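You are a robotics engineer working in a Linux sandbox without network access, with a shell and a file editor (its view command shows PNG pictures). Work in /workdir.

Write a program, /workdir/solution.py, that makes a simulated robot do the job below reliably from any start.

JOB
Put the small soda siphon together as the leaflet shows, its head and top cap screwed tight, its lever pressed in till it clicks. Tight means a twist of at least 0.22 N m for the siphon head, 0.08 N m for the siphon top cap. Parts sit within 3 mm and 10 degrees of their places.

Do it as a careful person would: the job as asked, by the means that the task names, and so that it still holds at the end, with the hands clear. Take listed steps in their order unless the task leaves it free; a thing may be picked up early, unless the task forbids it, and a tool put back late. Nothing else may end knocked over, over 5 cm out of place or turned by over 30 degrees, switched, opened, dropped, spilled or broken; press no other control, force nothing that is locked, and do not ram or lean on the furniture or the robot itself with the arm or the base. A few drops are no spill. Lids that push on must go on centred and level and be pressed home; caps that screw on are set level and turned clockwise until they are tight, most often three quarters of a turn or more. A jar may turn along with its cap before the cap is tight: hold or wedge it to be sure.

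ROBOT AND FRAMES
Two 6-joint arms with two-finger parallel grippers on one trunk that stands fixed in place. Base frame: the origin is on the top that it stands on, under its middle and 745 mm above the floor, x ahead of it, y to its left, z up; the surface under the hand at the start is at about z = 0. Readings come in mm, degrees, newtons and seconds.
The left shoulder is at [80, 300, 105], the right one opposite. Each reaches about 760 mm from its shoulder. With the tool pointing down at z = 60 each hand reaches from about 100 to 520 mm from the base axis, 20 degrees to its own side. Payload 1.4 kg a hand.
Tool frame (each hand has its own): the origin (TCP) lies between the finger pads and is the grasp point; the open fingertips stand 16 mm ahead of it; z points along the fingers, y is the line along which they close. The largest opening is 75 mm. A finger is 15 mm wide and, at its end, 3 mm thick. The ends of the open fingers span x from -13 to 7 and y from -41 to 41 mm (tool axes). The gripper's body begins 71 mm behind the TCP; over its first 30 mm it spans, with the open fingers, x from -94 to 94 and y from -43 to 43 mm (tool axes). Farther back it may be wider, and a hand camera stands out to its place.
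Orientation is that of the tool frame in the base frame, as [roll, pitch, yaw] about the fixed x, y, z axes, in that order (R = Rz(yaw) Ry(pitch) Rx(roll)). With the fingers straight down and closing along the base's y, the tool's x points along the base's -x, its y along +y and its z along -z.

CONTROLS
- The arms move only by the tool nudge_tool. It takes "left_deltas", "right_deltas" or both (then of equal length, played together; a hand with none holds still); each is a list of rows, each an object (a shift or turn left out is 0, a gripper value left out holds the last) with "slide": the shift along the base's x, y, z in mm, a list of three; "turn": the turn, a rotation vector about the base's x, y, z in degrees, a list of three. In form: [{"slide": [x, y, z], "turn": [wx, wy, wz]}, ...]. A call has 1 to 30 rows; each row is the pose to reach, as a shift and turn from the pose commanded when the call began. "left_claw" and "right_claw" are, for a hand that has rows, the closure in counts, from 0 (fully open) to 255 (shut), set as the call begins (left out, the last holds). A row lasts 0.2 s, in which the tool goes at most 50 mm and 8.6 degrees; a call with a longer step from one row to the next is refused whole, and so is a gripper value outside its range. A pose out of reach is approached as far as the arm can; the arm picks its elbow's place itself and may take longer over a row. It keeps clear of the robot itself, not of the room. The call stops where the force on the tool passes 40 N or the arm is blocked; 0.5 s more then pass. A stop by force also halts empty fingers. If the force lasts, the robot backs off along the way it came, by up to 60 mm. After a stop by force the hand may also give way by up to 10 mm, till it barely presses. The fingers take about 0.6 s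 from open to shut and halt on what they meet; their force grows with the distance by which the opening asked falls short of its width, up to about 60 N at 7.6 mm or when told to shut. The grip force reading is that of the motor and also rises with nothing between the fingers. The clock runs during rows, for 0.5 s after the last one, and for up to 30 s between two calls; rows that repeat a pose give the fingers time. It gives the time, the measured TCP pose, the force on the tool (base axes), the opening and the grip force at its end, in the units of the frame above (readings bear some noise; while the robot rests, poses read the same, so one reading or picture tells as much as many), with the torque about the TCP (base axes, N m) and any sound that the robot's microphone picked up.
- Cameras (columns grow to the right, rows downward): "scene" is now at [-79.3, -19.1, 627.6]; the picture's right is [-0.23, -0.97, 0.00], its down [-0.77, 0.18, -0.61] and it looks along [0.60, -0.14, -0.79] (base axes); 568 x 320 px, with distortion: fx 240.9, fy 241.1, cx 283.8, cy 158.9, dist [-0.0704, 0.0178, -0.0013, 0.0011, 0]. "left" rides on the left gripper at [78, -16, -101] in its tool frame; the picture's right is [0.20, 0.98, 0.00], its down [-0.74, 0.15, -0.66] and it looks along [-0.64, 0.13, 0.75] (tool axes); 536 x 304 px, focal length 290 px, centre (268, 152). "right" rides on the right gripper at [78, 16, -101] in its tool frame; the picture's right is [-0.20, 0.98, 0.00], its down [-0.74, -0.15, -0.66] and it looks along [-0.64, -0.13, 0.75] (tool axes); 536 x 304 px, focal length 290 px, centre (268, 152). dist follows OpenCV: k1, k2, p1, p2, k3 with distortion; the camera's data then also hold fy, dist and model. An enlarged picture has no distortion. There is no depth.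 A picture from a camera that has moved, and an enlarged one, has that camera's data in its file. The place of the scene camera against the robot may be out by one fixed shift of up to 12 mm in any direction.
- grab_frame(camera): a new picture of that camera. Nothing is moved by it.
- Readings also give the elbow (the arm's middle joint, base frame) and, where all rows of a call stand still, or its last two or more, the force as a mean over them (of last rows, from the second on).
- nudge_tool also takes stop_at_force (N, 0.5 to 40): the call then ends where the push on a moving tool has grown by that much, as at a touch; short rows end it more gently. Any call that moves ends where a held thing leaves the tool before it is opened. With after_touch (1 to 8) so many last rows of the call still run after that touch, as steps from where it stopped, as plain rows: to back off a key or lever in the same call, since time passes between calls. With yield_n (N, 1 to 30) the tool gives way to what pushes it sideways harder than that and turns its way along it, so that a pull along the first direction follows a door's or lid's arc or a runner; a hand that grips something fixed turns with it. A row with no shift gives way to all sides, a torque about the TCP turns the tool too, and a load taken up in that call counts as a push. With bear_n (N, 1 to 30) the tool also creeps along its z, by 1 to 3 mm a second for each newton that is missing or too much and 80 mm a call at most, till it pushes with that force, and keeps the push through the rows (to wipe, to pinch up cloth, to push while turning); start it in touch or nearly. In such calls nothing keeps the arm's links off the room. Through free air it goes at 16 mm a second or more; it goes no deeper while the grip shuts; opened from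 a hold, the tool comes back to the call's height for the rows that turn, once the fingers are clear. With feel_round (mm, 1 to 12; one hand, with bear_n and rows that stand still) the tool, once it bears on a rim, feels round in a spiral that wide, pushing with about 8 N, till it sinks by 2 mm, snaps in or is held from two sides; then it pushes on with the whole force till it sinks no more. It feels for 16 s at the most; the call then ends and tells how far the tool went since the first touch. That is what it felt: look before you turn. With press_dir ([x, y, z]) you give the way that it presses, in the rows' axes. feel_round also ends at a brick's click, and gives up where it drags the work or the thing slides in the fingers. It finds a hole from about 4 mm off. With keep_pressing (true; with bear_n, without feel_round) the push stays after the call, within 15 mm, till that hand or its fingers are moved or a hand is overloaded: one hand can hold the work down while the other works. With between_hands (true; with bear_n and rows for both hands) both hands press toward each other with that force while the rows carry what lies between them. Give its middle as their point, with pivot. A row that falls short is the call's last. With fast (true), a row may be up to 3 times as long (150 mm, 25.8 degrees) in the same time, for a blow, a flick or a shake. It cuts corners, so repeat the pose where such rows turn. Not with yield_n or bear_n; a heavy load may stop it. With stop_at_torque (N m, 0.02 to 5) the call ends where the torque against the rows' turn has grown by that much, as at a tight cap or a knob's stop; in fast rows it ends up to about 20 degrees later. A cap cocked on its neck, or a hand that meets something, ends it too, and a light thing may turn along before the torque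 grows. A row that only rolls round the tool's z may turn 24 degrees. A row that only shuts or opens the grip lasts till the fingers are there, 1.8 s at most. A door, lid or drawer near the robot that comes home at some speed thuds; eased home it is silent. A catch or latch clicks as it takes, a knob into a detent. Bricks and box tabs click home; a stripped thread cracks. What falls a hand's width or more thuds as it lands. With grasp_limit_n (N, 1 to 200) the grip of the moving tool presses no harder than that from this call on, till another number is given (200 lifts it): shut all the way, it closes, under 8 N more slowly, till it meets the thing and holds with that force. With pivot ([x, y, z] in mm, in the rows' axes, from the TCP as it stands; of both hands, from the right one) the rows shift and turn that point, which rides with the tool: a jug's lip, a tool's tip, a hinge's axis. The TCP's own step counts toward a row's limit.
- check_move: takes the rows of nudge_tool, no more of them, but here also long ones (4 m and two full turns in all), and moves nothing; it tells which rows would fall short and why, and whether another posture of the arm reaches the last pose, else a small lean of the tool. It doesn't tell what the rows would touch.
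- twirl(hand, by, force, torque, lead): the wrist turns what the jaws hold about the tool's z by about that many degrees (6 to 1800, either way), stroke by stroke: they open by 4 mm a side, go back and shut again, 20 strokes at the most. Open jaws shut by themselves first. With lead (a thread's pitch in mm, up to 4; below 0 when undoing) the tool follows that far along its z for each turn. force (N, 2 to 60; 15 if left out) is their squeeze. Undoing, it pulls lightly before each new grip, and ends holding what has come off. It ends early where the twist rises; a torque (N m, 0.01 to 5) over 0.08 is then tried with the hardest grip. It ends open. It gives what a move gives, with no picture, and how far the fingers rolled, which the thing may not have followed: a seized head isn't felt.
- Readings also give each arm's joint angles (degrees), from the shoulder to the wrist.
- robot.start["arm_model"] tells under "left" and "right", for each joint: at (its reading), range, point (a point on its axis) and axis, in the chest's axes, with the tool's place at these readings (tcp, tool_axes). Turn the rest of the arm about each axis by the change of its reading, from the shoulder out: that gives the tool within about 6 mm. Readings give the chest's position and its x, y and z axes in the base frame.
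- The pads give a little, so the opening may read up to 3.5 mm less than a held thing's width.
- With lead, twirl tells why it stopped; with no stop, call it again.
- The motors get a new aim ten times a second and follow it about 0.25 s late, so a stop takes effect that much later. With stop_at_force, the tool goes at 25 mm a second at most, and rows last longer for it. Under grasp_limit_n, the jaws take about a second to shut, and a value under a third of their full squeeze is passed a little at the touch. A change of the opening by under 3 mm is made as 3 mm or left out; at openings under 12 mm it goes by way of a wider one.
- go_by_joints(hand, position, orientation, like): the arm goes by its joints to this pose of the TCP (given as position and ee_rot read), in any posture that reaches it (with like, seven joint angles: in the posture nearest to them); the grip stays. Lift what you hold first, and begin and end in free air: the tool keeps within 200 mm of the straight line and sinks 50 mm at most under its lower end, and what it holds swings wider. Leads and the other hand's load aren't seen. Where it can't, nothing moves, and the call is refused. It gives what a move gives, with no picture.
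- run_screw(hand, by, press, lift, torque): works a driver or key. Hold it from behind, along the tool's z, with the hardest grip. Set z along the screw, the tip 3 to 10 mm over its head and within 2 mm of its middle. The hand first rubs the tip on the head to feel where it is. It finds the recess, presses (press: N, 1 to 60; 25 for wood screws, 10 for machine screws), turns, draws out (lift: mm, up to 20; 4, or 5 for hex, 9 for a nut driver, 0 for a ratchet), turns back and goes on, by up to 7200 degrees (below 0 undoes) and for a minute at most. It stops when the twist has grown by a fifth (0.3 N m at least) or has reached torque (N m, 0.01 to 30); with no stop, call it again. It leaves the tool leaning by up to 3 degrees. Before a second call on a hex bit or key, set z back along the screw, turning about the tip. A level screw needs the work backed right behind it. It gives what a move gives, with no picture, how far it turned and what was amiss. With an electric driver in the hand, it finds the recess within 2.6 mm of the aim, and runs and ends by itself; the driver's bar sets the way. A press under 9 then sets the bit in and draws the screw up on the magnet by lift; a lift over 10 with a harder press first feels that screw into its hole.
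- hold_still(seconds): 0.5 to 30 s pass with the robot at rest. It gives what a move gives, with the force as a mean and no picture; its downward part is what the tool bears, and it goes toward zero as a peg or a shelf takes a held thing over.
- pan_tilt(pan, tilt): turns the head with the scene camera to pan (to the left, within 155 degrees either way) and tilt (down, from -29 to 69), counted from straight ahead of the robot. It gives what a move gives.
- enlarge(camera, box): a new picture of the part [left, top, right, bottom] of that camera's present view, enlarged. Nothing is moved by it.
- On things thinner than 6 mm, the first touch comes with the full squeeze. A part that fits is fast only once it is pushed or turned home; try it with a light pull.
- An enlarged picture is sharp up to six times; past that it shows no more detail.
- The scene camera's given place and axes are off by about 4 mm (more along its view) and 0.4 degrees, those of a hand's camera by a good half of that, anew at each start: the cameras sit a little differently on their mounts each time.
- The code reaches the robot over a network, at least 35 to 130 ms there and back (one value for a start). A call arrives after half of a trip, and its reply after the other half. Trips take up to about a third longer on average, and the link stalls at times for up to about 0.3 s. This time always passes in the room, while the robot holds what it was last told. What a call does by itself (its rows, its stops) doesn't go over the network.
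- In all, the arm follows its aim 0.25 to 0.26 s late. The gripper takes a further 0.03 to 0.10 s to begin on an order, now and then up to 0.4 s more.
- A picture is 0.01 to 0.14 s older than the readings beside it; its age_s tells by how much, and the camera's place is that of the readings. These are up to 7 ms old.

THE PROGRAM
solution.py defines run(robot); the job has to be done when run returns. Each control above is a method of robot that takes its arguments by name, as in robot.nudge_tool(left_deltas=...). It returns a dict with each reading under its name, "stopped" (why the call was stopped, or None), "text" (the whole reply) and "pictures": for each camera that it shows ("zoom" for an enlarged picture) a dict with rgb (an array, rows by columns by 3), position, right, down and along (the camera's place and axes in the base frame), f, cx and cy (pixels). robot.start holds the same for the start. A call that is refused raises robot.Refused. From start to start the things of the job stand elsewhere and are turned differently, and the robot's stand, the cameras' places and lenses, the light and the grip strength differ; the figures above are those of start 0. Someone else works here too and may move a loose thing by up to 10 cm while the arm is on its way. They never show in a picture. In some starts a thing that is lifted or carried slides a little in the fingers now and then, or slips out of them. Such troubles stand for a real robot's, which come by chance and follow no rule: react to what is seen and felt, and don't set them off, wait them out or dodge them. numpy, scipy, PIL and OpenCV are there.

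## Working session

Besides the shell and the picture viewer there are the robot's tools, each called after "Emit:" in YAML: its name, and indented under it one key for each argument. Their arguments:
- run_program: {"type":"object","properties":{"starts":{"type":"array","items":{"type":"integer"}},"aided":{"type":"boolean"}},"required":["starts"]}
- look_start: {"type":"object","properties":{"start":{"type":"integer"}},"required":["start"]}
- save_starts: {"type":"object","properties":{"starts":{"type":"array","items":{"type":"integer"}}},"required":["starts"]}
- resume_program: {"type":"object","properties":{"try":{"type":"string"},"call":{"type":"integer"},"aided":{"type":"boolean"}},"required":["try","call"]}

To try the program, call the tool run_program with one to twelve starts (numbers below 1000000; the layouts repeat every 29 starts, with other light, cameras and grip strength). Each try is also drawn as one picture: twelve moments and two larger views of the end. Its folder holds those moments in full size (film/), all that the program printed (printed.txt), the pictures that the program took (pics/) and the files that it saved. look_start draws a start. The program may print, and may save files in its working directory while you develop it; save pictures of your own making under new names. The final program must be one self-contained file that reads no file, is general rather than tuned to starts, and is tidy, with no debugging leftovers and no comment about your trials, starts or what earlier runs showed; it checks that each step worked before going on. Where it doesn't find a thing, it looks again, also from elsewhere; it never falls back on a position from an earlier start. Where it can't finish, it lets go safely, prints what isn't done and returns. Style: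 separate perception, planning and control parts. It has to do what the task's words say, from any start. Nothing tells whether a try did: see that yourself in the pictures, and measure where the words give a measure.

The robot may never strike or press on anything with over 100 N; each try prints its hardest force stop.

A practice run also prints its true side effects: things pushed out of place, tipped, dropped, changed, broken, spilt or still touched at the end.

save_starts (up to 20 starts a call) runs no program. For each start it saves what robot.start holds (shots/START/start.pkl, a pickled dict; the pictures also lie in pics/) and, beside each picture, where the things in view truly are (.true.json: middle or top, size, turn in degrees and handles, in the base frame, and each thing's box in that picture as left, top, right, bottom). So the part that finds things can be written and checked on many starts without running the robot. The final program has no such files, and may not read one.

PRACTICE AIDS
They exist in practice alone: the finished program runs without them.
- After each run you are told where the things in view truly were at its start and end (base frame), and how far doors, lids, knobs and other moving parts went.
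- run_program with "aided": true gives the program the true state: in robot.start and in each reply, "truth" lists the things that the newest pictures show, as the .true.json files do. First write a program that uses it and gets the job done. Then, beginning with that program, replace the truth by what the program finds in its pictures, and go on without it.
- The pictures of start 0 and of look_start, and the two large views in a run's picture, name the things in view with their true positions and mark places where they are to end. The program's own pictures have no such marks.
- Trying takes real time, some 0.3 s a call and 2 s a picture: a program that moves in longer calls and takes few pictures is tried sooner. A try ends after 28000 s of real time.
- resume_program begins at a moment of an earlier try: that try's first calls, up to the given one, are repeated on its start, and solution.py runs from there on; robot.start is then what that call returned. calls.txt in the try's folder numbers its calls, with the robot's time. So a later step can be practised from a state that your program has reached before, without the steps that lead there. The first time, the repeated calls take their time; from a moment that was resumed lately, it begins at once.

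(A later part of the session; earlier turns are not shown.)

```bash
cd /workdir; cat src/f_scene.py src/g_collide.py
```

```text
# =====================================================================================
# Perception: what is known of the table and the things on it
# =====================================================================================

def disc(radius):
    return cv2.getStructuringElement(cv2.MORPH_ELLIPSE, (2 * radius + 1, 2 * radius + 1))


class Ground:
    """A map of the table. What is neither bare top nor beyond an open edge counts as clutter of some height."""

    CELL, CORNER, SIZE = 5.0, np.array([-300.0, -900.0]), (290, 370)
    CLUTTER_HEIGHT = 300.0

    def __init__(self):
        cells = np.stack(np.meshgrid(*map(np.arange, self.SIZE), indexing='ij'), -1)
        self.points = np.dstack([self.CORNER + self.CELL * cells, np.zeros(self.SIZE)])
        self.ahead = (np.abs(self.points[..., 0] - 270) < 130) & (np.abs(self.points[..., 1]) < 200)
        self.bare = np.zeros(self.SIZE, bool)
        self.inset, self.room, self.walls = None, None, []

    def lookup(self, grid, points):
        cells = np.moveaxis((np.asarray(points)[..., :2] - self.CORNER) / self.CELL, -1, 0)
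        return ndimage.map_coordinates(grid, cells.reshape(2, -1), order=1, mode='nearest').reshape(cells.shape[1:])

    def distance(self, p):
        return np.maximum(self.lookup(self.room, p), p[..., 2] - self.CLUTTER_HEIGHT)

    def _signed(self, mask):
        return self.CELL * (ndimage.distance_transform_edt(mask) - ndimage.distance_transform_edt(~mask))

    def learn(self, view):
        """Add the bare top that a wide view shows, and find the table's edges."""
        seen = view.holds(view.project(self.points))
        warmth = view.sample(view.tints(0.8), self.points)[..., 0]
        warm = seen & (warmth > np.median(warmth[seen & self.ahead]) - 0.12)
        labels, _ = ndimage.label(cv2.morphologyEx(warm.astype(np.uint8), cv2.MORPH_OPEN, disc(3)))
        self.bare |= labels == 1 + np.argmax(np.bincount(labels[self.ahead], minlength=2)[1:])
        closed = cv2.morphologyEx(self.bare.astype(np.uint8), cv2.MORPH_CLOSE, disc(10))
        free = self.bare | (cv2.erode(closed, disc(5)) > 0) | (self.points[..., 0] < 40)
        for base in ARM_BASE.values():
            free |= np.linalg.norm(self.points[..., :2] - base[:2], axis=2) < 120
        self.walls, hull = [], cv2.convexHull(np.argwhere(self.bare).astype(np.int32))
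        for plane, shade in self._edges(hull, np.where(seen, view.sample(view.tone(0.8), self.points)[..., 0], np.nan)):
            if shade < -0.22:
                self.walls.append(plane)
            else:
                free |= self.points @ plane[:3] + plane[3] < 25
        free = cv2.morphologyEx(free.astype(np.uint8), cv2.MORPH_CLOSE, disc(5)) > 0
        top = cv2.fillConvexPoly(np.zeros(self.SIZE, np.uint8), hull[..., ::-1].copy(), 1) > 0
        self.room, self.inset = self._signed(free), self._signed(np.pad((top & free)[1:-1, 1:-1], 1))

    def _edges(self, hull, brightness):
        """The table's long straight edges as planes that face inward, each with the shade beyond it, which shows a wall."""
        hull = cv2.approxPolyDP(hull, 2.5, True)[:, 0]
        corners = np.c_[self.CORNER + self.CELL * hull, np.zeros(len(hull))]
        for a, b in zip(corners, np.roll(corners, 1, 0)):
            inward = unit(cross(EZ, b - a))
            inward *= np.sign(inward @ (corners.mean(0) - a))
            points = a + _spaced(norm(b - a), 10)[:, None] * (b - a)
            points = points[self.lookup(self.bare.astype(float), points + 20 * inward) > 0.5]
            shade = self.lookup(brightness, points - 15 * inward) - self.lookup(brightness, points - 70 * inward)
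            if np.isfinite(shade).sum() >= 28:
                yield np.append(inward, -inward @ a), np.nanmedian(shade)


class Thing:
    """A thing as last seen: its pose T on the table, or in_hand in the tool's frame, and how far off that may be.
    It is dim while a find awaits a close look, suspect if it may be gone, and tumbled if it may lie any way up.
    While it is lost, the arms still keep clear of its former pose."""

    def __init__(self, body):
        self.body, self.name, self.shape, self.part = body, body.name, body.shape, PARTS.get(body.name)
        self.T = self.former = self.in_hand = self.landmark = self.scene_ray = None
        self.doubt, self.decoys = 0.0, []
        self.dim = self.suspect = self.tumbled = self.oriented = False

    @property
    def standing(self):
        return self.T[2, 2] > 0.98

    @property
    def centre(self):
        return apply(self.T, self.body.centre)

    def place(self, T, doubt):
        self.T, self.doubt, self.former, self.scene_ray, self.suspect = T, doubt, None, None, False

    def lose(self):
        if self.dim and self.T is not None:
            self.decoys.append(self.centre)
        else:
            self.former = self.T
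        self.T = self.landmark = self.scene_ray = None
        self.shape, self.suspect, self.oriented, self.tumbled = self.body.shape, False, False, True


def settled(body, T):
    """T laid on the table in the nearest of the body's resting poses."""
    if body.round:
        rest = min(body.rests, key=lambda rest: abs(rest[2, 2] - T[2, 2]))
        up = rest[2, :3] if abs(rest[2, 2]) > 0.99 else rot_z(heading(T[2, :3]) - heading(rest[2, :3])) @ rest[2, :3]
    else:
        rest = max(body.rests, key=lambda rest: rest[2, :3] @ T[2, :3])
        up = rest[2, :3]
    centre = apply(T, body.centre)
    return shifted(turned(T, align(T[:3, :3] @ up, EZ), centre), EZ * (apply(rest, body.centre) - centre)[2])


class World:
    """The table, the things, and the parts that have been fitted, each with its pose on the bottle."""

    def __init__(self):
        self.ground = Ground()
        self.things = {name: Thing(body) for name, body in BODIES.items()}
        self.bottle = self.things['bottle']
        self.fitted = {}

    def loose(self):
        return [thing for thing in self.things.values() if thing.T is not None and thing.name not in self.fitted]

    def obstacles(self, ignore=()):
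        """The balls of each thing on the table, lost ones too, with a margin for the doubt about its place."""
        poses = [(thing, thing.former if thing.T is None else thing.T) for thing in self.things.values() if thing.name not in ignore]
        return [(moved_balls(T, self.own_balls(thing)), thing.doubt / 3) for thing, T in poses if T is not None]

    def supposing(self, name, T):
        """A copy to plan in, with one thing elsewhere."""
        twin = copy.copy(self)
        twin.things = {key: copy.copy(thing) for key, thing in self.things.items()}
        twin.bottle = twin.things['bottle']
        twin.things[name].place(T, 2.0)
        return twin

    def fit(self, thing, T):
        """Take down that a part sits on the siphon at about a pose. The bottle's own x follows the spout."""
        if thing.name == 'head':
            self.bottle.T = pose(self.bottle.T[:3, 3], rot_z(heading(T[:3, 0])))
        thing.T = thing.former = thing.landmark = thing.scene_ray = None
        spin = 180 if thing.name == 'lever' else heading(T[:3, 0]) - heading(self.bottle.T[:3, 0])
        self.fitted[thing.name] = pose((0, 0, max(T[2, 3], thing.part.seat)), rot_z(spin))

    def unfit(self, thing):
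        del self.fitted[thing.name]
        thing.lose()

    def members(self):
        return {'bottle': np.eye(4), **self.fitted}

    def siphon_shape(self, without=None):
        """The siphon as it looks now, with only those edges whose places are certain."""
        hidden = [without] + [name for cover, names in COVERED.items() if cover in self.fitted for name in names]
        shown = {name: T for name, T in self.members().items() if name not in hidden}
        covers = [(SHAPES[hull], shown.pop(name)) for name, hull in WITH_PLAY.items() if name in shown]
        members = [(SHAPES['hub' if name == 'head' and not self.bottle.oriented else name], T) for name, T in shown.items()]
        top = max(T[2, 3] + BODIES[name].balls[:, 2].max() for name, T in shown.items() if name != 'plunger')
        return Group(members, covers, (0, 0, top - 3))

    def own_balls(self, thing):
        """The balls that cover a thing, in its own frame. The bottle has those of its parts, too."""
        if thing is self.bottle:
            return np.vstack([moved_balls(T, BODIES[name].balls) for name, T in self.members().items()])
        return thing.body.balls

    def balls_of(self, thing):
        return moved_balls(thing.T, self.own_balls(thing))


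# =====================================================================================
# Planning: the arms as balls, the things round them as distance functions
# =====================================================================================

LINK_BALLS = [
    [(0, 0, 0, 47), (0, 0, 60, 45), (0, 0, 110, 34), (0, 0, 160, 34), (0, 0, 210, 42), (0, 0, 264, 50)],
    [(-55, 0, 10, 48), (-60, 0, 60, 40), (-60, 0, 110, 32), (-60, 0, 155, 30), (-60, 0, 200, 32), (-60, 0, 245, 42)],
    [(-10, 0, 35, 30), (-55, 0, 40, 28), (-62, 0, 74, 40)],
    [(0, 0, 0, 33), (0, 0, 35, 31), (0, 0, 60, 30)],
]
FIRST_WRIST_BALL = len(LINK_BALLS[0]) + len(LINK_BALLS[1])
FIRST_HAND_BALL = sum(len(b) for b in LINK_BALLS)


def hand_balls(side, opening):
    """The gripper with its camera, in the tool's frame."""
    balls = [(x, y, -82, 20) for x in (-76, -44, -12) for y in (-26, 0, 26)]
    beside = -1 if side == 'left' else 1
    balls += [(x, beside * (x + 44) / 7.5, -112, r) for x, r in ((5, 14), (30, 13), (55, 13), (84, 20))]
    for s in (-1, 1):
        finger = [(x, 15, -55, 14) for x in (-79, -55, -30, -6)]
        finger += [(-47, 9, -38, 10), (-26, 9, -36, 11), (-3, 9, -36, 10), (-30, 5, -21, 7), (-15, 5, -20, 7), (0, 5, -20, 7)]
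        finger += [(-17, 3, -6, 5), (-7, 3, -6, 5), (2, 3, -6, 5), (-10, 2, 4, 4), (3, 2, 4, 4), (-4, 1.5, 13, 2.5), (4.5, 1.5, 13, 2.5)]
        balls += [(x, s * (opening / 2 + y), z, r) for x, y, z, r in finger]
    return np.array(balls, float)


def moved_balls(T, balls):
    return np.c_[apply(T, balls[:, :3]), balls[:, 3]]


def _turns(angles, axis):
    c, s = np.cos(np.radians(angles)), np.sin(np.radians(angles))
    i, j = (axis + 1) % 3, (axis + 2) % 3
    R = np.zeros((len(angles), 3, 3))
    R[:, axis, axis], R[:, i, i], R[:, j, j], R[:, i, j], R[:, j, i] = 1, c, c, -s, s
    return R


def arm_balls(model, joints, hand):
    """Centres (postures x balls x 3) and radii of an arm's balls, with those of its hand and load."""
    side, q = model.side, np.atleast_2d(joints) + model.offsets
    swing = _turns(q[:, 0], 2)
    R = [swing @ _turns(q[:, 1:k].sum(1), 1) for k in (2, 3, 4)]
    R.append(R[2] @ _turns(q[:, 4], 0) @ _turns(q[:, 5], 2))
    p = [ARM_BASE[side] + SHOULDER_OUT * swing[:, :, 0]]
    for turn, step in zip(R, ((0, 0, UPPER_ARM), (-60, 0, 245), (0, 0, WRIST_LINK), WRIST_TO_TCP)):
        p.append(p[-1] + turn @ np.array(step, float))
    groups = [np.array(b, float) for b in LINK_BALLS] + [moved_balls(model.tool, hand)]
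    centres = [at[:, None] + b[:, :3] @ turn.transpose(0, 2, 1) for at, turn, b in zip(p, R + R[-1:], groups)]
    return apply(model.base, np.concatenate(centres, 1)), np.concatenate([b[:, 3] for b in groups])


class Column:
    """An upright cylinder."""

    def __init__(self, at, radius, top):
        self.at, self.radius, self.top = np.array(at[:2], float), radius, top

    def distance(self, p):
        out = np.hypot(p[..., 0] - self.at[0], p[..., 1] - self.at[1]) - self.radius
        up = p[..., 2] - self.top
        return np.where((out > 0) & (up > 0), np.hypot(out, up), np.maximum(out, up))


class Planes:
    """A convex solid, given by its faces' outward normals and offsets."""

    def __init__(self, planes, T=None):
        self.planes = np.array(planes, float).reshape(-1, 4) @ (np.eye(4) if T is None else inv(T))

    def distance(self, p):
        return (p @ self.planes[:, :3].T + self.planes[:, 3]).max(-1)


class Slab:
    def __init__(self, middle, halves):
        self.middle, self.halves = np.array(middle, float), np.array(halves, float)

    def distance(self, p):
        beyond = np.abs(p - self.middle) - self.halves
        return np.linalg.norm(np.maximum(beyond, 0), axis=-1) + np.minimum(beyond.max(-1), 0)


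class Balls:
    def __init__(self, balls):
        balls = np.array(balls, float)
        self.centres, self.radii = balls[:, :3], balls[:, 3]

    def distance(self, p):
        flat = p.reshape(-1, 3)
        square = (flat * flat).sum(1)[:, None] - 2 * flat @ self.centres.T + (self.centres ** 2).sum(1)
        return (np.sqrt(np.maximum(square, 0)) - self.radii).min(1).reshape(p.shape[:-1])

    def hides(self, points, eye):
        lengths = np.linalg.norm(points - eye, axis=1)[:, None]
        along = (points - eye) / lengths @ (self.centres - eye).T
        beside = ((self.centres - eye) ** 2).sum(1) - along ** 2
        return np.any((beside < self.radii ** 2) & (along > self.radii) & (along < lengths - self.radii), 1)


TRUNK = [Column((0, 0), 48, 60), Balls([(-z / 8, 0, z, 32) for z in range(60, 660, 30)])]
BASE_COLUMN = {side: Column(ARM_BASE[side], 55, 145) for side in SIDES}
AS_READ = {side: ArmModel(side, np.zeros(18)) for side in SIDES}
BASE_BLOCK = {side: Slab(ARM_BASE[side] * (1, 1, 0), (29, 104, 60)) for side in SIDES}


def self_clearance(side, centres, radii):
    """How far an arm's wrist and hand stay from its own base and upper arm."""
    ends, sizes = centres[:, FIRST_WRIST_BALL + 1:], radii[FIRST_WRIST_BALL + 1:]
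    upper = len(LINK_BALLS[0])
    between = np.linalg.norm(ends[:, :, None] - centres[:, None, :upper], axis=3) - radii[:upper]
    return (np.minimum(between.min(2), BASE_BLOCK[side].distance(ends)) - sizes).min(1)


def swing_radius(joints):
    """How far the wrist is in front of the axis about which the arm swings. Near that axis the arm cannot be steered."""
    upper, fore, link = np.radians(np.cumsum(np.atleast_2d(joints)[:, 1:4], 1)).T
    return SHOULDER_OUT + UPPER_ARM * np.sin(upper) + FOREARM * np.sin(fore - math.radians(FOREARM_BEND)) + WRIST_LINK * np.sin(link)


class Space:
    """What one arm, with the balls of its hand and load, has to keep clear of. Obstacles come as (obstacle, margin)."""

    def __init__(self, model, hand, obstacles):
        self.model, self.hand, self.obstacles = model, hand, obstacles

    def gaps(self, joints):
        """For each posture and obstacle: the free distance beyond the margin. The arm itself is the last obstacle:
        both as it truly stands, and as its readings have it, by which the robot stops it."""
        side, (centres, radii) = self.model.side, arm_balls(self.model, joints, self.hand)
        found = [(obstacle.distance(centres) - radii).min(1) - margin for obstacle, margin in self.obstacles]
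        own = [self_clearance(side, apply(inv(self.model.base), centres), radii) - 3,
               self_clearance(side, *arm_balls(AS_READ[side], joints, self.hand)) - 8, swing_radius(joints) - 35]
        return np.stack(found + [np.min(own, 0)], 1)

    def clearance(self, joints):
        return self.gaps(joints).min(1)


JOINT_SWEEP = np.array([8.0, 8.0, 7.0, 4.5, 3.5, 2.5])
FOLDED = np.array([0, -14, 40, 80, 0, 0], float)
TUCKED = np.array([FOLDED[1:], (-25, 90, 55, 0, 0), (-30, 75, 50, 0, 0), (-30, 110, 84, 0, 0), (-10, 50, -10, 0, 0)], float)


def between_joints(a, b, step=14.0):
    n = max(1, math.ceil(norm((b - a) * JOINT_SWEEP) / step))
    return a + (b - a) * np.linspace(0, 1, n + 1)[:, None]


def plan_path(space, start, goal, margin, effort=1200):
    """Corners of a path in the joints that keeps the margin, or near its ends as much as these do; None if there is none."""
    ends = np.array([start, goal])
    slack = np.minimum(space.gaps(ends), margin) - 2.0

    def free(a, b):
        q = between_joints(a, b)
        away = np.linalg.norm((q[:, None] - ends) * JOINT_SWEEP, axis=2)
        needed = np.minimum((slack + 0.08 * np.maximum(away - 20, 0)[:, :, None]).min(1), margin)
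        return bool(np.all(space.gaps(q) >= needed))

    if free(start, goal):
        return [start, goal]
    rng = np.random.default_rng(int(abs(start.sum() * 100)))
    low, high = JOINT_LOW[space.model.side] + 4, JOINT_HIGH[space.model.side] - 4
    low[2] = 30.0
    trees = [([start], [-1]), ([goal], [-1])]

    def grow(tree, target, stride):
        nodes, parents = tree
        i = int(np.argmin(np.linalg.norm((np.array(nodes) - target) * JOINT_SWEEP, axis=1)))
        length = norm((target - nodes[i]) * JOINT_SWEEP)
        new = target if length <= stride else nodes[i] + (target - nodes[i]) * stride / length
        if not free(nodes[i], new):
            return None
        nodes.append(new)
        parents.append(i)
        return new

    def branch(tree):
        nodes, parents = tree
        chain = [len(nodes) - 1]
        while parents[chain[-1]] >= 0:
            chain.append(parents[chain[-1]])
        return [nodes[i] for i in chain]

    for turn in range(effort):
        centre = start + (goal - start) * rng.random() + (0, -15, -10, 0, 0, 0)
        if turn > 40 and rng.random() < 0.5:
            sample = np.clip(np.r_[centre[0], TUCKED[rng.integers(len(TUCKED))]] + rng.normal(size=6) * (20, 8, 8, 12, 12, 12), low, high)
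        else:
            sample = np.clip(centre + rng.normal(size=6) * min(75, 15 + 0.12 * turn), low, high)
        new = grow(trees[turn % 2], sample, 260.0)
        if new is not None and grow(trees[1 - turn % 2], new, 1e9) is not None:
            path = branch(trees[0])[::-1] + branch(trees[1])[1:]
            for _ in range(25):
                dense = np.vstack([between_joints(a, b, 60.0)[:-1] for a, b in zip(path, path[1:])] + [goal])
                owner = np.concatenate([np.full(len(between_joints(a, b, 60.0)) - 1, k) for k, (a, b) in enumerate(zip(path, path[1:]))])
                i, j = np.sort(rng.integers(0, len(owner), 2))
                if owner[i] < owner[j] and free(dense[i], dense[j]):
                    path = path[:owner[i] + 1] + [dense[i], dense[j]] + path[owner[j] + 1:]
            return path
    return None
```

```bash
cd /workdir; cat src/m_moves.py; cat src/x_dev.py
```

```text
# =====================================================================================
# Control: moving through the room, picking up and putting down
# =====================================================================================

class Mover:
    """The two arms at work among the things. Each of its moves leaves the hands in free air, also where it fails."""

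    def __init__(self, robot):
        self.link = Link(robot)
        self.world = World()
        self.calibration = Calibration()
        self.hands = {side: Hand(self.link, self.calibration.models[side]) for side in SIDES}
        self.eyes = Eyes(self.link, self.hands, self.calibration, self.world)
        self.planner = Planner(self.world, self.hands)
        self.tried, self.held_at = [], None

    def partner(self, hand):
        return self.hands[other(hand.side)]

    @staticmethod
    def rise(hand, height=285.0):
        """Straight up from whatever is between the fingers, leaning no more than the wrist needs."""
        start, lean, poses = hand.pose, 0.0, []
        axis = direction(heading(start[:3, 3] - ARM_BASE[hand.side]) - 90)
        for z in np.arange(start[2, 3] + 5, height, 5.0):
            while True:
                T = pose((*start[:2, 3], z), rot(axis * lean) @ start[:3, :3])
                if joint_margin(hand.side, hand.model.joints_for(T)) > 3 or lean > 60:
                    break
                lean += 0.5
            poses.append(T)
        if poses:
            hand.require(hand.sweep(poses, speed=25.0))

    def drive(self, hand, goal):
        """Take an arm to a posture on a free path, if there is one. Tells whether there was."""
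        space = self.planner.space(hand, busy=self.partner(hand).arm_balls())
        gaps = space.gaps(goal)[0]
        for margin in (22.0, 9.0) if gaps[-2] > -3 and gaps.min() > -9 else ():
            path = plan_path(space, hand.joints, goal, margin)
            if path is not None:
                hand.travel(path)
                return True
        return False

    def go(self, hand, goal):
        """Take an arm to a posture. An idle partner makes way."""
        partner, there = self.partner(hand), hand.arm_balls(goal)
        crowded = (Balls(partner.arm_balls()).distance(there[:, :3]) - there[:, 3]).min() < 55
        if crowded and partner.idle or not self.drive(hand, goal):
            if partner.idle:
                self.rest(partner, there)
            if not self.drive(hand, goal):
                raise Trouble(f'there is no free path for the {hand.side} arm')

    def rest(self, hand, shun=None):
        goal = self.planner.rests(hand, shun)
        if np.abs(goal - hand.joints).max() > 4 and not self.drive(hand, goal):
            raise Trouble(f'the {hand.side} arm cannot get out of the way')

    def confirm(self, hand, thing, reach=None):
        if not self.eyes.sight(hand, thing, reach):
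            thing.suspect = True
            raise Trouble(f'the {thing.name} is not where it was')

    def round_siphon(self, height):
        """The cameras that may show the siphon at a height: first all as they stand, then each hand's from lookouts."""
        yield SIDES + ('scene',)
        point, blind = self.planner.site + EZ * height, None
        for hand in list(self.hands.values()) * 2:
            busy = self.partner(hand).arm_balls()
            for lookout in self.planner.lookouts(hand, point, (25, 35, 45), (190, 220), 12, busy, blind)[:1] if hand.idle else ():
                hand.open()
                self.go(hand, lookout.plan)
                blind = heading(point - self.eyes.camera(hand.side).eye)
                yield (hand.side,)

    def find_seated(self, thing, guess):
        """The pose of a part that should sit on the siphon, seen from as many lookouts as it takes; or None."""
        poses = (self.eyes.seated(thing, cameras[:2], guess) for cameras in self.round_siphon(max(guess[2, 3], 170) - 5))
        return next((T for T in poses if T is not None), None)

    def find_slot(self):
        """The heading of the slot for the lever. If that is in doubt, it is seen from as many lookouts as it takes."""
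        if not self.world.bottle.oriented:
            for hand in self.hands.values():
                if hand.load is not None:
                    self.rest(hand)
            if not any(map(self.eyes.find_spout, self.round_siphon(205))):
                self.world.bottle.suspect = True
                raise Trouble('the spout cannot be seen')
        return slot_heading(self.world)

    def look_down_on(self, thing, hands):
        """Bring the camera of a free hand over a thing, where its known height tells how far away it is. Gives the hand, or None."""
        point, lookouts = apply(thing.T, thing.shape.middle), []
        for hand in (hand for hand in hands if hand.load is None):
            busy = None if self.partner(hand).idle else self.partner(hand).arm_balls()
            lookouts += self.planner.lookouts(hand, point, (0, 12, 24, 33), (210, 260), 25, busy)
        for _, hand, joints in best_first(lookouts)[:1]:
            hand.open()
            self.go(hand, joints)
            if thing.name == 'tube' and self.world.things['stand'].T is not None:
                self.eyes.glance(hand, self.world.things['stand'])
            return hand
        return None

    def approach(self, thing, choose):
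        """Bring a hand before the best of some grasps, and choose anew by what it sees from there. Gives the hand and the grasp."""
        def standoff(option):
            return backed(thing.T @ option.plan.tool, option.plan.part.standoff)

        hand, earlier = self.look_down_on(thing, [option.hand for option in choose()[:1]]), list(self.tried)
        if hand is not None:
            self.confirm(hand, thing)
        for visit in range(4):
            options = best_first(option._replace(merit=option.merit - wariness(earlier, option.hand, standoff(option))) for option in choose())
            if not options:
                break
            for option in options if visit else ():
                if option.hand is hand and option.merit > options[0].merit - 6 and np.all(np.less(gap(hand.pose, standoff(option)), (28, 20))):
                    return hand, option.plan
            merit, hand, grasp = options[0]
            print('approach', thing.name, hand.side, len(options), f'merit {merit:.0f} lean {grasp.lean}', hand.model.joints_for(thing.T @ grasp.tool))  # dev
            self.tried.append((hand, standoff(options[0])))
            hand.open(grasp.part.opening)
            self.go(hand, hand.joints_for(standoff(options[0])))
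            self.confirm(hand, thing)
            reach = Balls(moved_balls(thing.T @ grasp.tool, hand.balls()))
            for neighbour in self.world.loose():
                balls = self.world.balls_of(neighbour)
                if 2 < neighbour.doubt and (reach.distance(balls[:, :3]) - balls[:, 3]).min() < neighbour.doubt + 2:
                    self.eyes.glance(hand, neighbour)
        thing.suspect = thing.dim
        raise Trouble(f'there is no way to grip the {thing.name}')

    def pick(self, thing, choose):
        """Pick a thing up from the table by one of the grasps that choose offers. Gives the hand and the grasp."""
        hand, grasp = self.approach(thing, choose)
        part = grasp.part
        hand.open(part.opening)
        try:
            hand.line(backed(thing.T @ grasp.tool, part.standoff - 26))
            self.confirm(hand, thing, 5)
            hand.reach(thing.T @ grasp.tool, part.depth, across=0.7, rise=0.7, speed=8)
            state(hand, 'at grasp')  # dev
            self.grip(hand, thing, part)
        except Trouble:
            thing.suspect, thing.landmark = True, None
            hand.open(part.opening)
            hand.line(backed(hand.pose, part.standoff))
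            raise
        hand.line(shifted(hand.pose, EZ * part.lift), speed=8)
        state(hand, 'lifted')  # dev
        self.check_load(hand)
        return hand, grasp

    @staticmethod
    def grip(hand, thing, part):
        in_hand = inv(hand.pose) @ thing.T
        if part.name == 'seal':
            hand.pinch(part.width - 3.5)
            in_hand = in_hand @ pose(rotation=rot_z(heading(in_hand[1, :3]) - 90))
            thing.shape = Squashed(thing.body.shape, (hand.opening + 1.8) / part.width)
        elif not part.width - 5 < hand.close(part.squeeze) < part.width + 3:
            state(hand, 'bad grip')  # dev
            raise Trouble(f'the grip on the {thing.name} failed')
        thing.in_hand = shifted(in_hand, -EY * apply(in_hand, part.grip)[1])
        thing.T = thing.landmark = thing.scene_ray = None
        hand.load, hand.width = thing, hand.opening
        hand.exert(part.weight, apply(thing.in_hand, thing.body.centre))

    def check_load(self, hand):
        """See how a hand holds its load now. If that is gone, the hand opens."""
        thing = hand.load
        held = hand.opening > hand.width - min(4.0, hand.width / 2)
        seen = held and (self.eyes.inspect(hand) or self.eyes.inspect(hand, 14.0))
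        if not held or not seen and thing.name == 'seal':
            hand.open(thing.part.opening)
            thing.lose()
            raise Trouble(f'the {thing.name} has left the hand')
        return seen

    def put_down(self, hand, part, T):
        """Set the load down at a pose on the table, from a little above it. If that is no resting pose, it has to be found anew."""
        thing = hand.load
        self.check_load(hand)
        hand.reach(shifted(T, 5 * EZ) @ inv(thing.in_hand), across=2.0, speed=8)
        hand.line(shifted(T, -2.5 * EZ) @ inv(thing.in_hand), speed=5, keep_lag=True)
        state(hand, 'put down')  # dev
        hand.relax()
        thing.place(settled(thing.body, hand.pose @ thing.in_hand), 4.0)
        thing.shape = thing.body.shape
        hand.open(part.opening)
        hand.line(backed(hand.pose, part.standoff))
        if gap(T, settled(thing.body, T))[1] > 5:
            thing.lose()
        else:
            self.confirm(hand, thing)

    def carry_bottle(self, site):
        hand, grasp = self.pick(self.world.bottle, lambda: self.planner.carries(site))
        if self.partner(hand).idle:
            self.rest(self.partner(hand), hand.arm_balls(np.array([hand.joints_for(T @ grasp.tool) for T in grasp.sequel])))
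        route = [T @ inv(hand.load.in_hand) for T in grasp.sequel]
        hand.line(route[0])
        hand.require(hand.sweep([blend(a, b, t) for a, b in zip(route, route[1:]) for t in (0.25, 0.5, 0.75, 1)], speed=20, turn=5))
        self.put_down(hand, grasp.part, pose(site, rot_z(heading(grasp.sequel[-1][:3, 0]))))

    def reset(self, thing):
        """Lay a thing down elsewhere, turned so that it can be picked for fitting."""
        hand, grasp = self.pick(thing, lambda: self.planner.resettings(thing))
        self.go(hand, hand.joints_for(shifted(grasp.sequel @ grasp.tool, EZ * grasp.part.lift)))
        self.put_down(hand, grasp.part, grasp.sequel)

    def turn_over(self, thing):
        hand, grasp = self.pick(thing, lambda: self.planner.turnovers(thing))
        self.lay_down(hand, grasp.part)

    def drag(self, thing):
        """Move a thing over the table with the tips of the shut fingers. It has to be found anew after that."""
        hand, grasp = self.approach(thing, lambda: self.planner.drags(thing))
        start = thing.T @ grasp.tool
        try:
            hand.line(backed(start, 25))
            hand.reach(start, (0, 0, 14), across=1.5, speed=8)
            hand.line(shifted(start, grasp.sequel), speed=5)
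        finally:
            thing.place(shifted(thing.T, 0.9 * (hand.pose - start)[:3, 3] * (1, 1, 0)), 15.0)
            thing.landmark, thing.dim, thing.tumbled = None, True, True
            hand.line(backed(shifted(hand.pose, -0.08 * grasp.sequel), 50))

    def lay_down(self, hand, part=None):
        """Get rid of a hand's load, gently."""
        part = part or hand.load.part
        for _, _, T in self.planner.riddances(hand)[:3]:
            if self.drive(hand, hand.joints_for(shifted(T, EZ * part.lift) @ inv(hand.load.in_hand))):
                return self.put_down(hand, part, T)
        raise Trouble(f'there is no place to lay the {part.name} down')

    @contextlib.contextmanager
    def holding(self, hand, hold):
        """Hold the bottle by its body meanwhile."""
        bottle, hold = self.world.bottle, shifted(hold, -self.planner.site)
        hand.open()
        self.go(hand, hand.joints_for(backed(shifted(hold, self.planner.site), 60)))
        self.confirm(hand, bottle)
        try:
            hand.line(backed(shifted(hold, self.planner.site), 45))
            hand.reach(shifted(hold, self.planner.site), speed=8)
            if abs(hand.close(40) - bottle.part.width + 1) > 5:
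                raise Trouble('the grip on the bottle failed')
            hand.relax()
            state(hand, 'holding')  # dev
            bottle.landmark = None
            self.take_hold(hand)
            try:
                yield
            finally:
                hand.relax()
                self.follow_hold(hand)
        finally:
            bottle.landmark, bottle.doubt = None, 4.0
            hand.open()
            hand.line(backed(hand.pose, 60))

    def take_hold(self, hand):
        """Take down which point of a hand that holds the bottle is on the bottle's axis."""
        self.held_at = apply(inv(hand.pose), self.planner.site + EZ * hand.pose[2, 3])

    def follow_hold(self, hand):
        """A holding arm gives way. Take down where it has the bottle now."""
        self.world.bottle.T = pose(apply(hand.pose, self.held_at) * (1, 1, 0), self.world.bottle.T[:3, :3])


import pickle, os, builtins
np.set_printoptions(precision=2, suppress=True, linewidth=200)
_f = open('out.txt', 'w')
def print(*a, **k):
    builtins.print(*a, file=_f, flush=True, **k)
os.makedirs('tr', exist_ok=True); _n = [0]
def trace(tag, view, items, fit=None):
    _n[0] += 1; k = 1.5
    im = cv2.resize(view.rgb[..., ::-1], None, fx=k, fy=k, interpolation=cv2.INTER_CUBIC)
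    for shape, T in items:
        e = Edges(view, shape, T, spacing=6)
        if len(e):
            for p in e.pixels(T)[0]: cv2.circle(im, tuple(int(v) for v in np.round(((p+.5)*k-.5)*16)), 14, (0,255,0), -1, cv2.LINE_AA, 4)
    text = f'{_n[0]} {tag}' + (f' {fit.score:.2f} n{fit.count:.0f}' if fit else '')
    cv2.putText(im, text, (3, 18), 0, 0.6, (0,255,255), 2); cv2.imwrite(f'tr/{_n[0]:03d}.jpg', im)
    pickle.dump(dict(tag=tag, rgb=view.rgb, frame=view.frame, f=view.f, centre=view.centre, dist=view.dist, poses=[T for _, T in items], covers=[T for _, T in view.covers], fit=fit and (fit.score, fit.T)), open(f'tr/{_n[0]:03d}.pkl', 'wb'))
    print('  #', text, *([fit.position, 'axis', np.degrees(fit.axis[:2])] if fit else []))
NAMES = {'bottle':'small siphon bottle','seal':'neck seal','tube':'dip tube','head':'siphon head','plunger':'valve plunger','lever':'siphon lever','spring':'valve spring','cap':'siphon top cap'}
def state(hand, tag=''):
    r = hand.link.readings
    print(f'{tag} t{r["clock"]} {hand.side} p', hand.pose[:3,3], 'lag', hand.lag, 'E', hand.effort(twisting=True), 'F', hand.force, 'M', hand.torque, 'w', hand.opening, r[hand.side+'_grip_force'], r['stopped'] if 'stopped' in r else '', {k: v for k, v in r.items() if not k.startswith(('left', 'right', 'chest', 'head pan', 'clock', 'text', 'pictures', 'stopped', 'truth'))})
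_calls = [0]; _call = Link.call; _truth = {}
def _counted(self, tool, **a):
    r = _call(self, tool, **a); _calls[0] += 1
    if r.get('heard'): print('  SOUND', _calls[0], r['heard'])
    if r.get('stopped'): print('  STOPPED', _calls[0], r['stopped'])
    for t in r.get('truth') or []:
        o = _truth.get(t['name'])
        if o is None or norm(np.subtract(o['centre'], t['centre'])) > 30: pass
        _truth[t['name']] = t
    return r
Link.call = _counted
class _P(pickle.Pickler):
    def persistent_id(s, o):
        if isinstance(o, type) and globals().get(o.__name__) is o and o.__module__ == Link.__module__: return ('cls', o.__name__)
        if isinstance(o, Part) and PARTS[o.name] is o: return ('part', o.name)
        if isinstance(o, Body): return ('body', o.name)
        if isinstance(o, Shape):
            for k, v in SHAPES.items():
                if v is o: return ('shape', k)
        if o is s.robot: return ('robot', 0)
class _U(pickle.Unpickler):
    def persistent_load(s, k): return s.robot if k[0] == 'robot' else {'cls': globals(), 'part': PARTS, 'body': BODIES, 'shape': SHAPES}[k[0]][k[1]]
import time; _t0 = time.time()
def checkpoint(job, title):
    m = job.mover; k = 12 - len(job.steps)
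    if k:
        for v in m.eyes.whole.values(): v._tone = {}
        m.link.call('hold_still', seconds=0.5)
        with open(f'ck_{k}.pkl', 'wb') as f:
            p = _P(f); p.robot = m.link.robot; p.dump((m, _calls[0]))
    print(f'===== STEP {k} {title}: call {_calls[0]} clock {m.link.readings["clock"]} real {time.time() - _t0:.0f} cpu {time.process_time():.0f}')
def resume(robot, run, k):
    import glob
    with open(glob.glob(f'/workdir/runs/{run}/ck_{k}.pkl')[0], 'rb') as f:
        u = _U(f); u.robot = robot; m, _calls[0] = u.load()
    real = globals()['Mover']; globals()['Mover'] = lambda robot: m
    job = Job(robot); globals()['Mover'] = real; job.steps = job.steps[k:]
    return job
_log = open('log.pkl', 'wb'); _send = Hand.send
def _logged(self, aims, **o):
    a0, q0 = self.aim, self.read; r = _send(self, aims, **o)
    pickle.dump(dict(side=self.side, a0=a0, q0=q0, aims=np.array(aims), q=self.read, F=self.force, M=self.torque, load=self.load and self.load.name, stopped=r['stopped'], o=o, w=self.opening, t=r['clock']), _log); _log.flush()
    return r
Hand.send = _logged
DROP = []; Thing.former = None
_travel = Hand.travel
def _dropping(self, corners, speed=36.0):
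    if self.load is not None and self.load.name in DROP:
        DROP.remove(self.load.name)
        path = np.vstack([between_joints(a, b, 8.0)[1:] for a, b in zip(corners, corners[1:])])
        rng = np.random.default_rng(int(abs(path.sum()) * 10)); k = int(len(path) * rng.uniform(0.1, 1.0))
        self.follow([self.aim] + list(path[:max(2, k)]), speed); claw = self.claw
        print('DROPPING', self.load.name, (self.pose @ self.load.in_hand)[:3, 3])
        self.set_claw(max(0, round(255 * (1 - (self.opening + 12) / 75)))); self.send([self.aim] * 2); self.set_claw(claw); self.send([self.aim] * 3)
        raise Trouble('dropped on purpose: ' + self.load.name)
    return _travel(self, corners, speed)
Hand.travel = _dropping
_run = run
def run(robot):
    import traceback
    try: (resume(robot, *RESUME).run if RESUME else lambda: _run(robot))()
    except Exception: print(traceback.format_exc()); builtins.print(traceback.format_exc()[-600:])
    builtins.print('\n'.join(l[:110] for l in open('out.txt').read().split('\n') if l.startswith(('Trouble', 'Not done', 'The siphon', '  STOPPED', 'no click', 'Traceback'))))
RESUME = None
```

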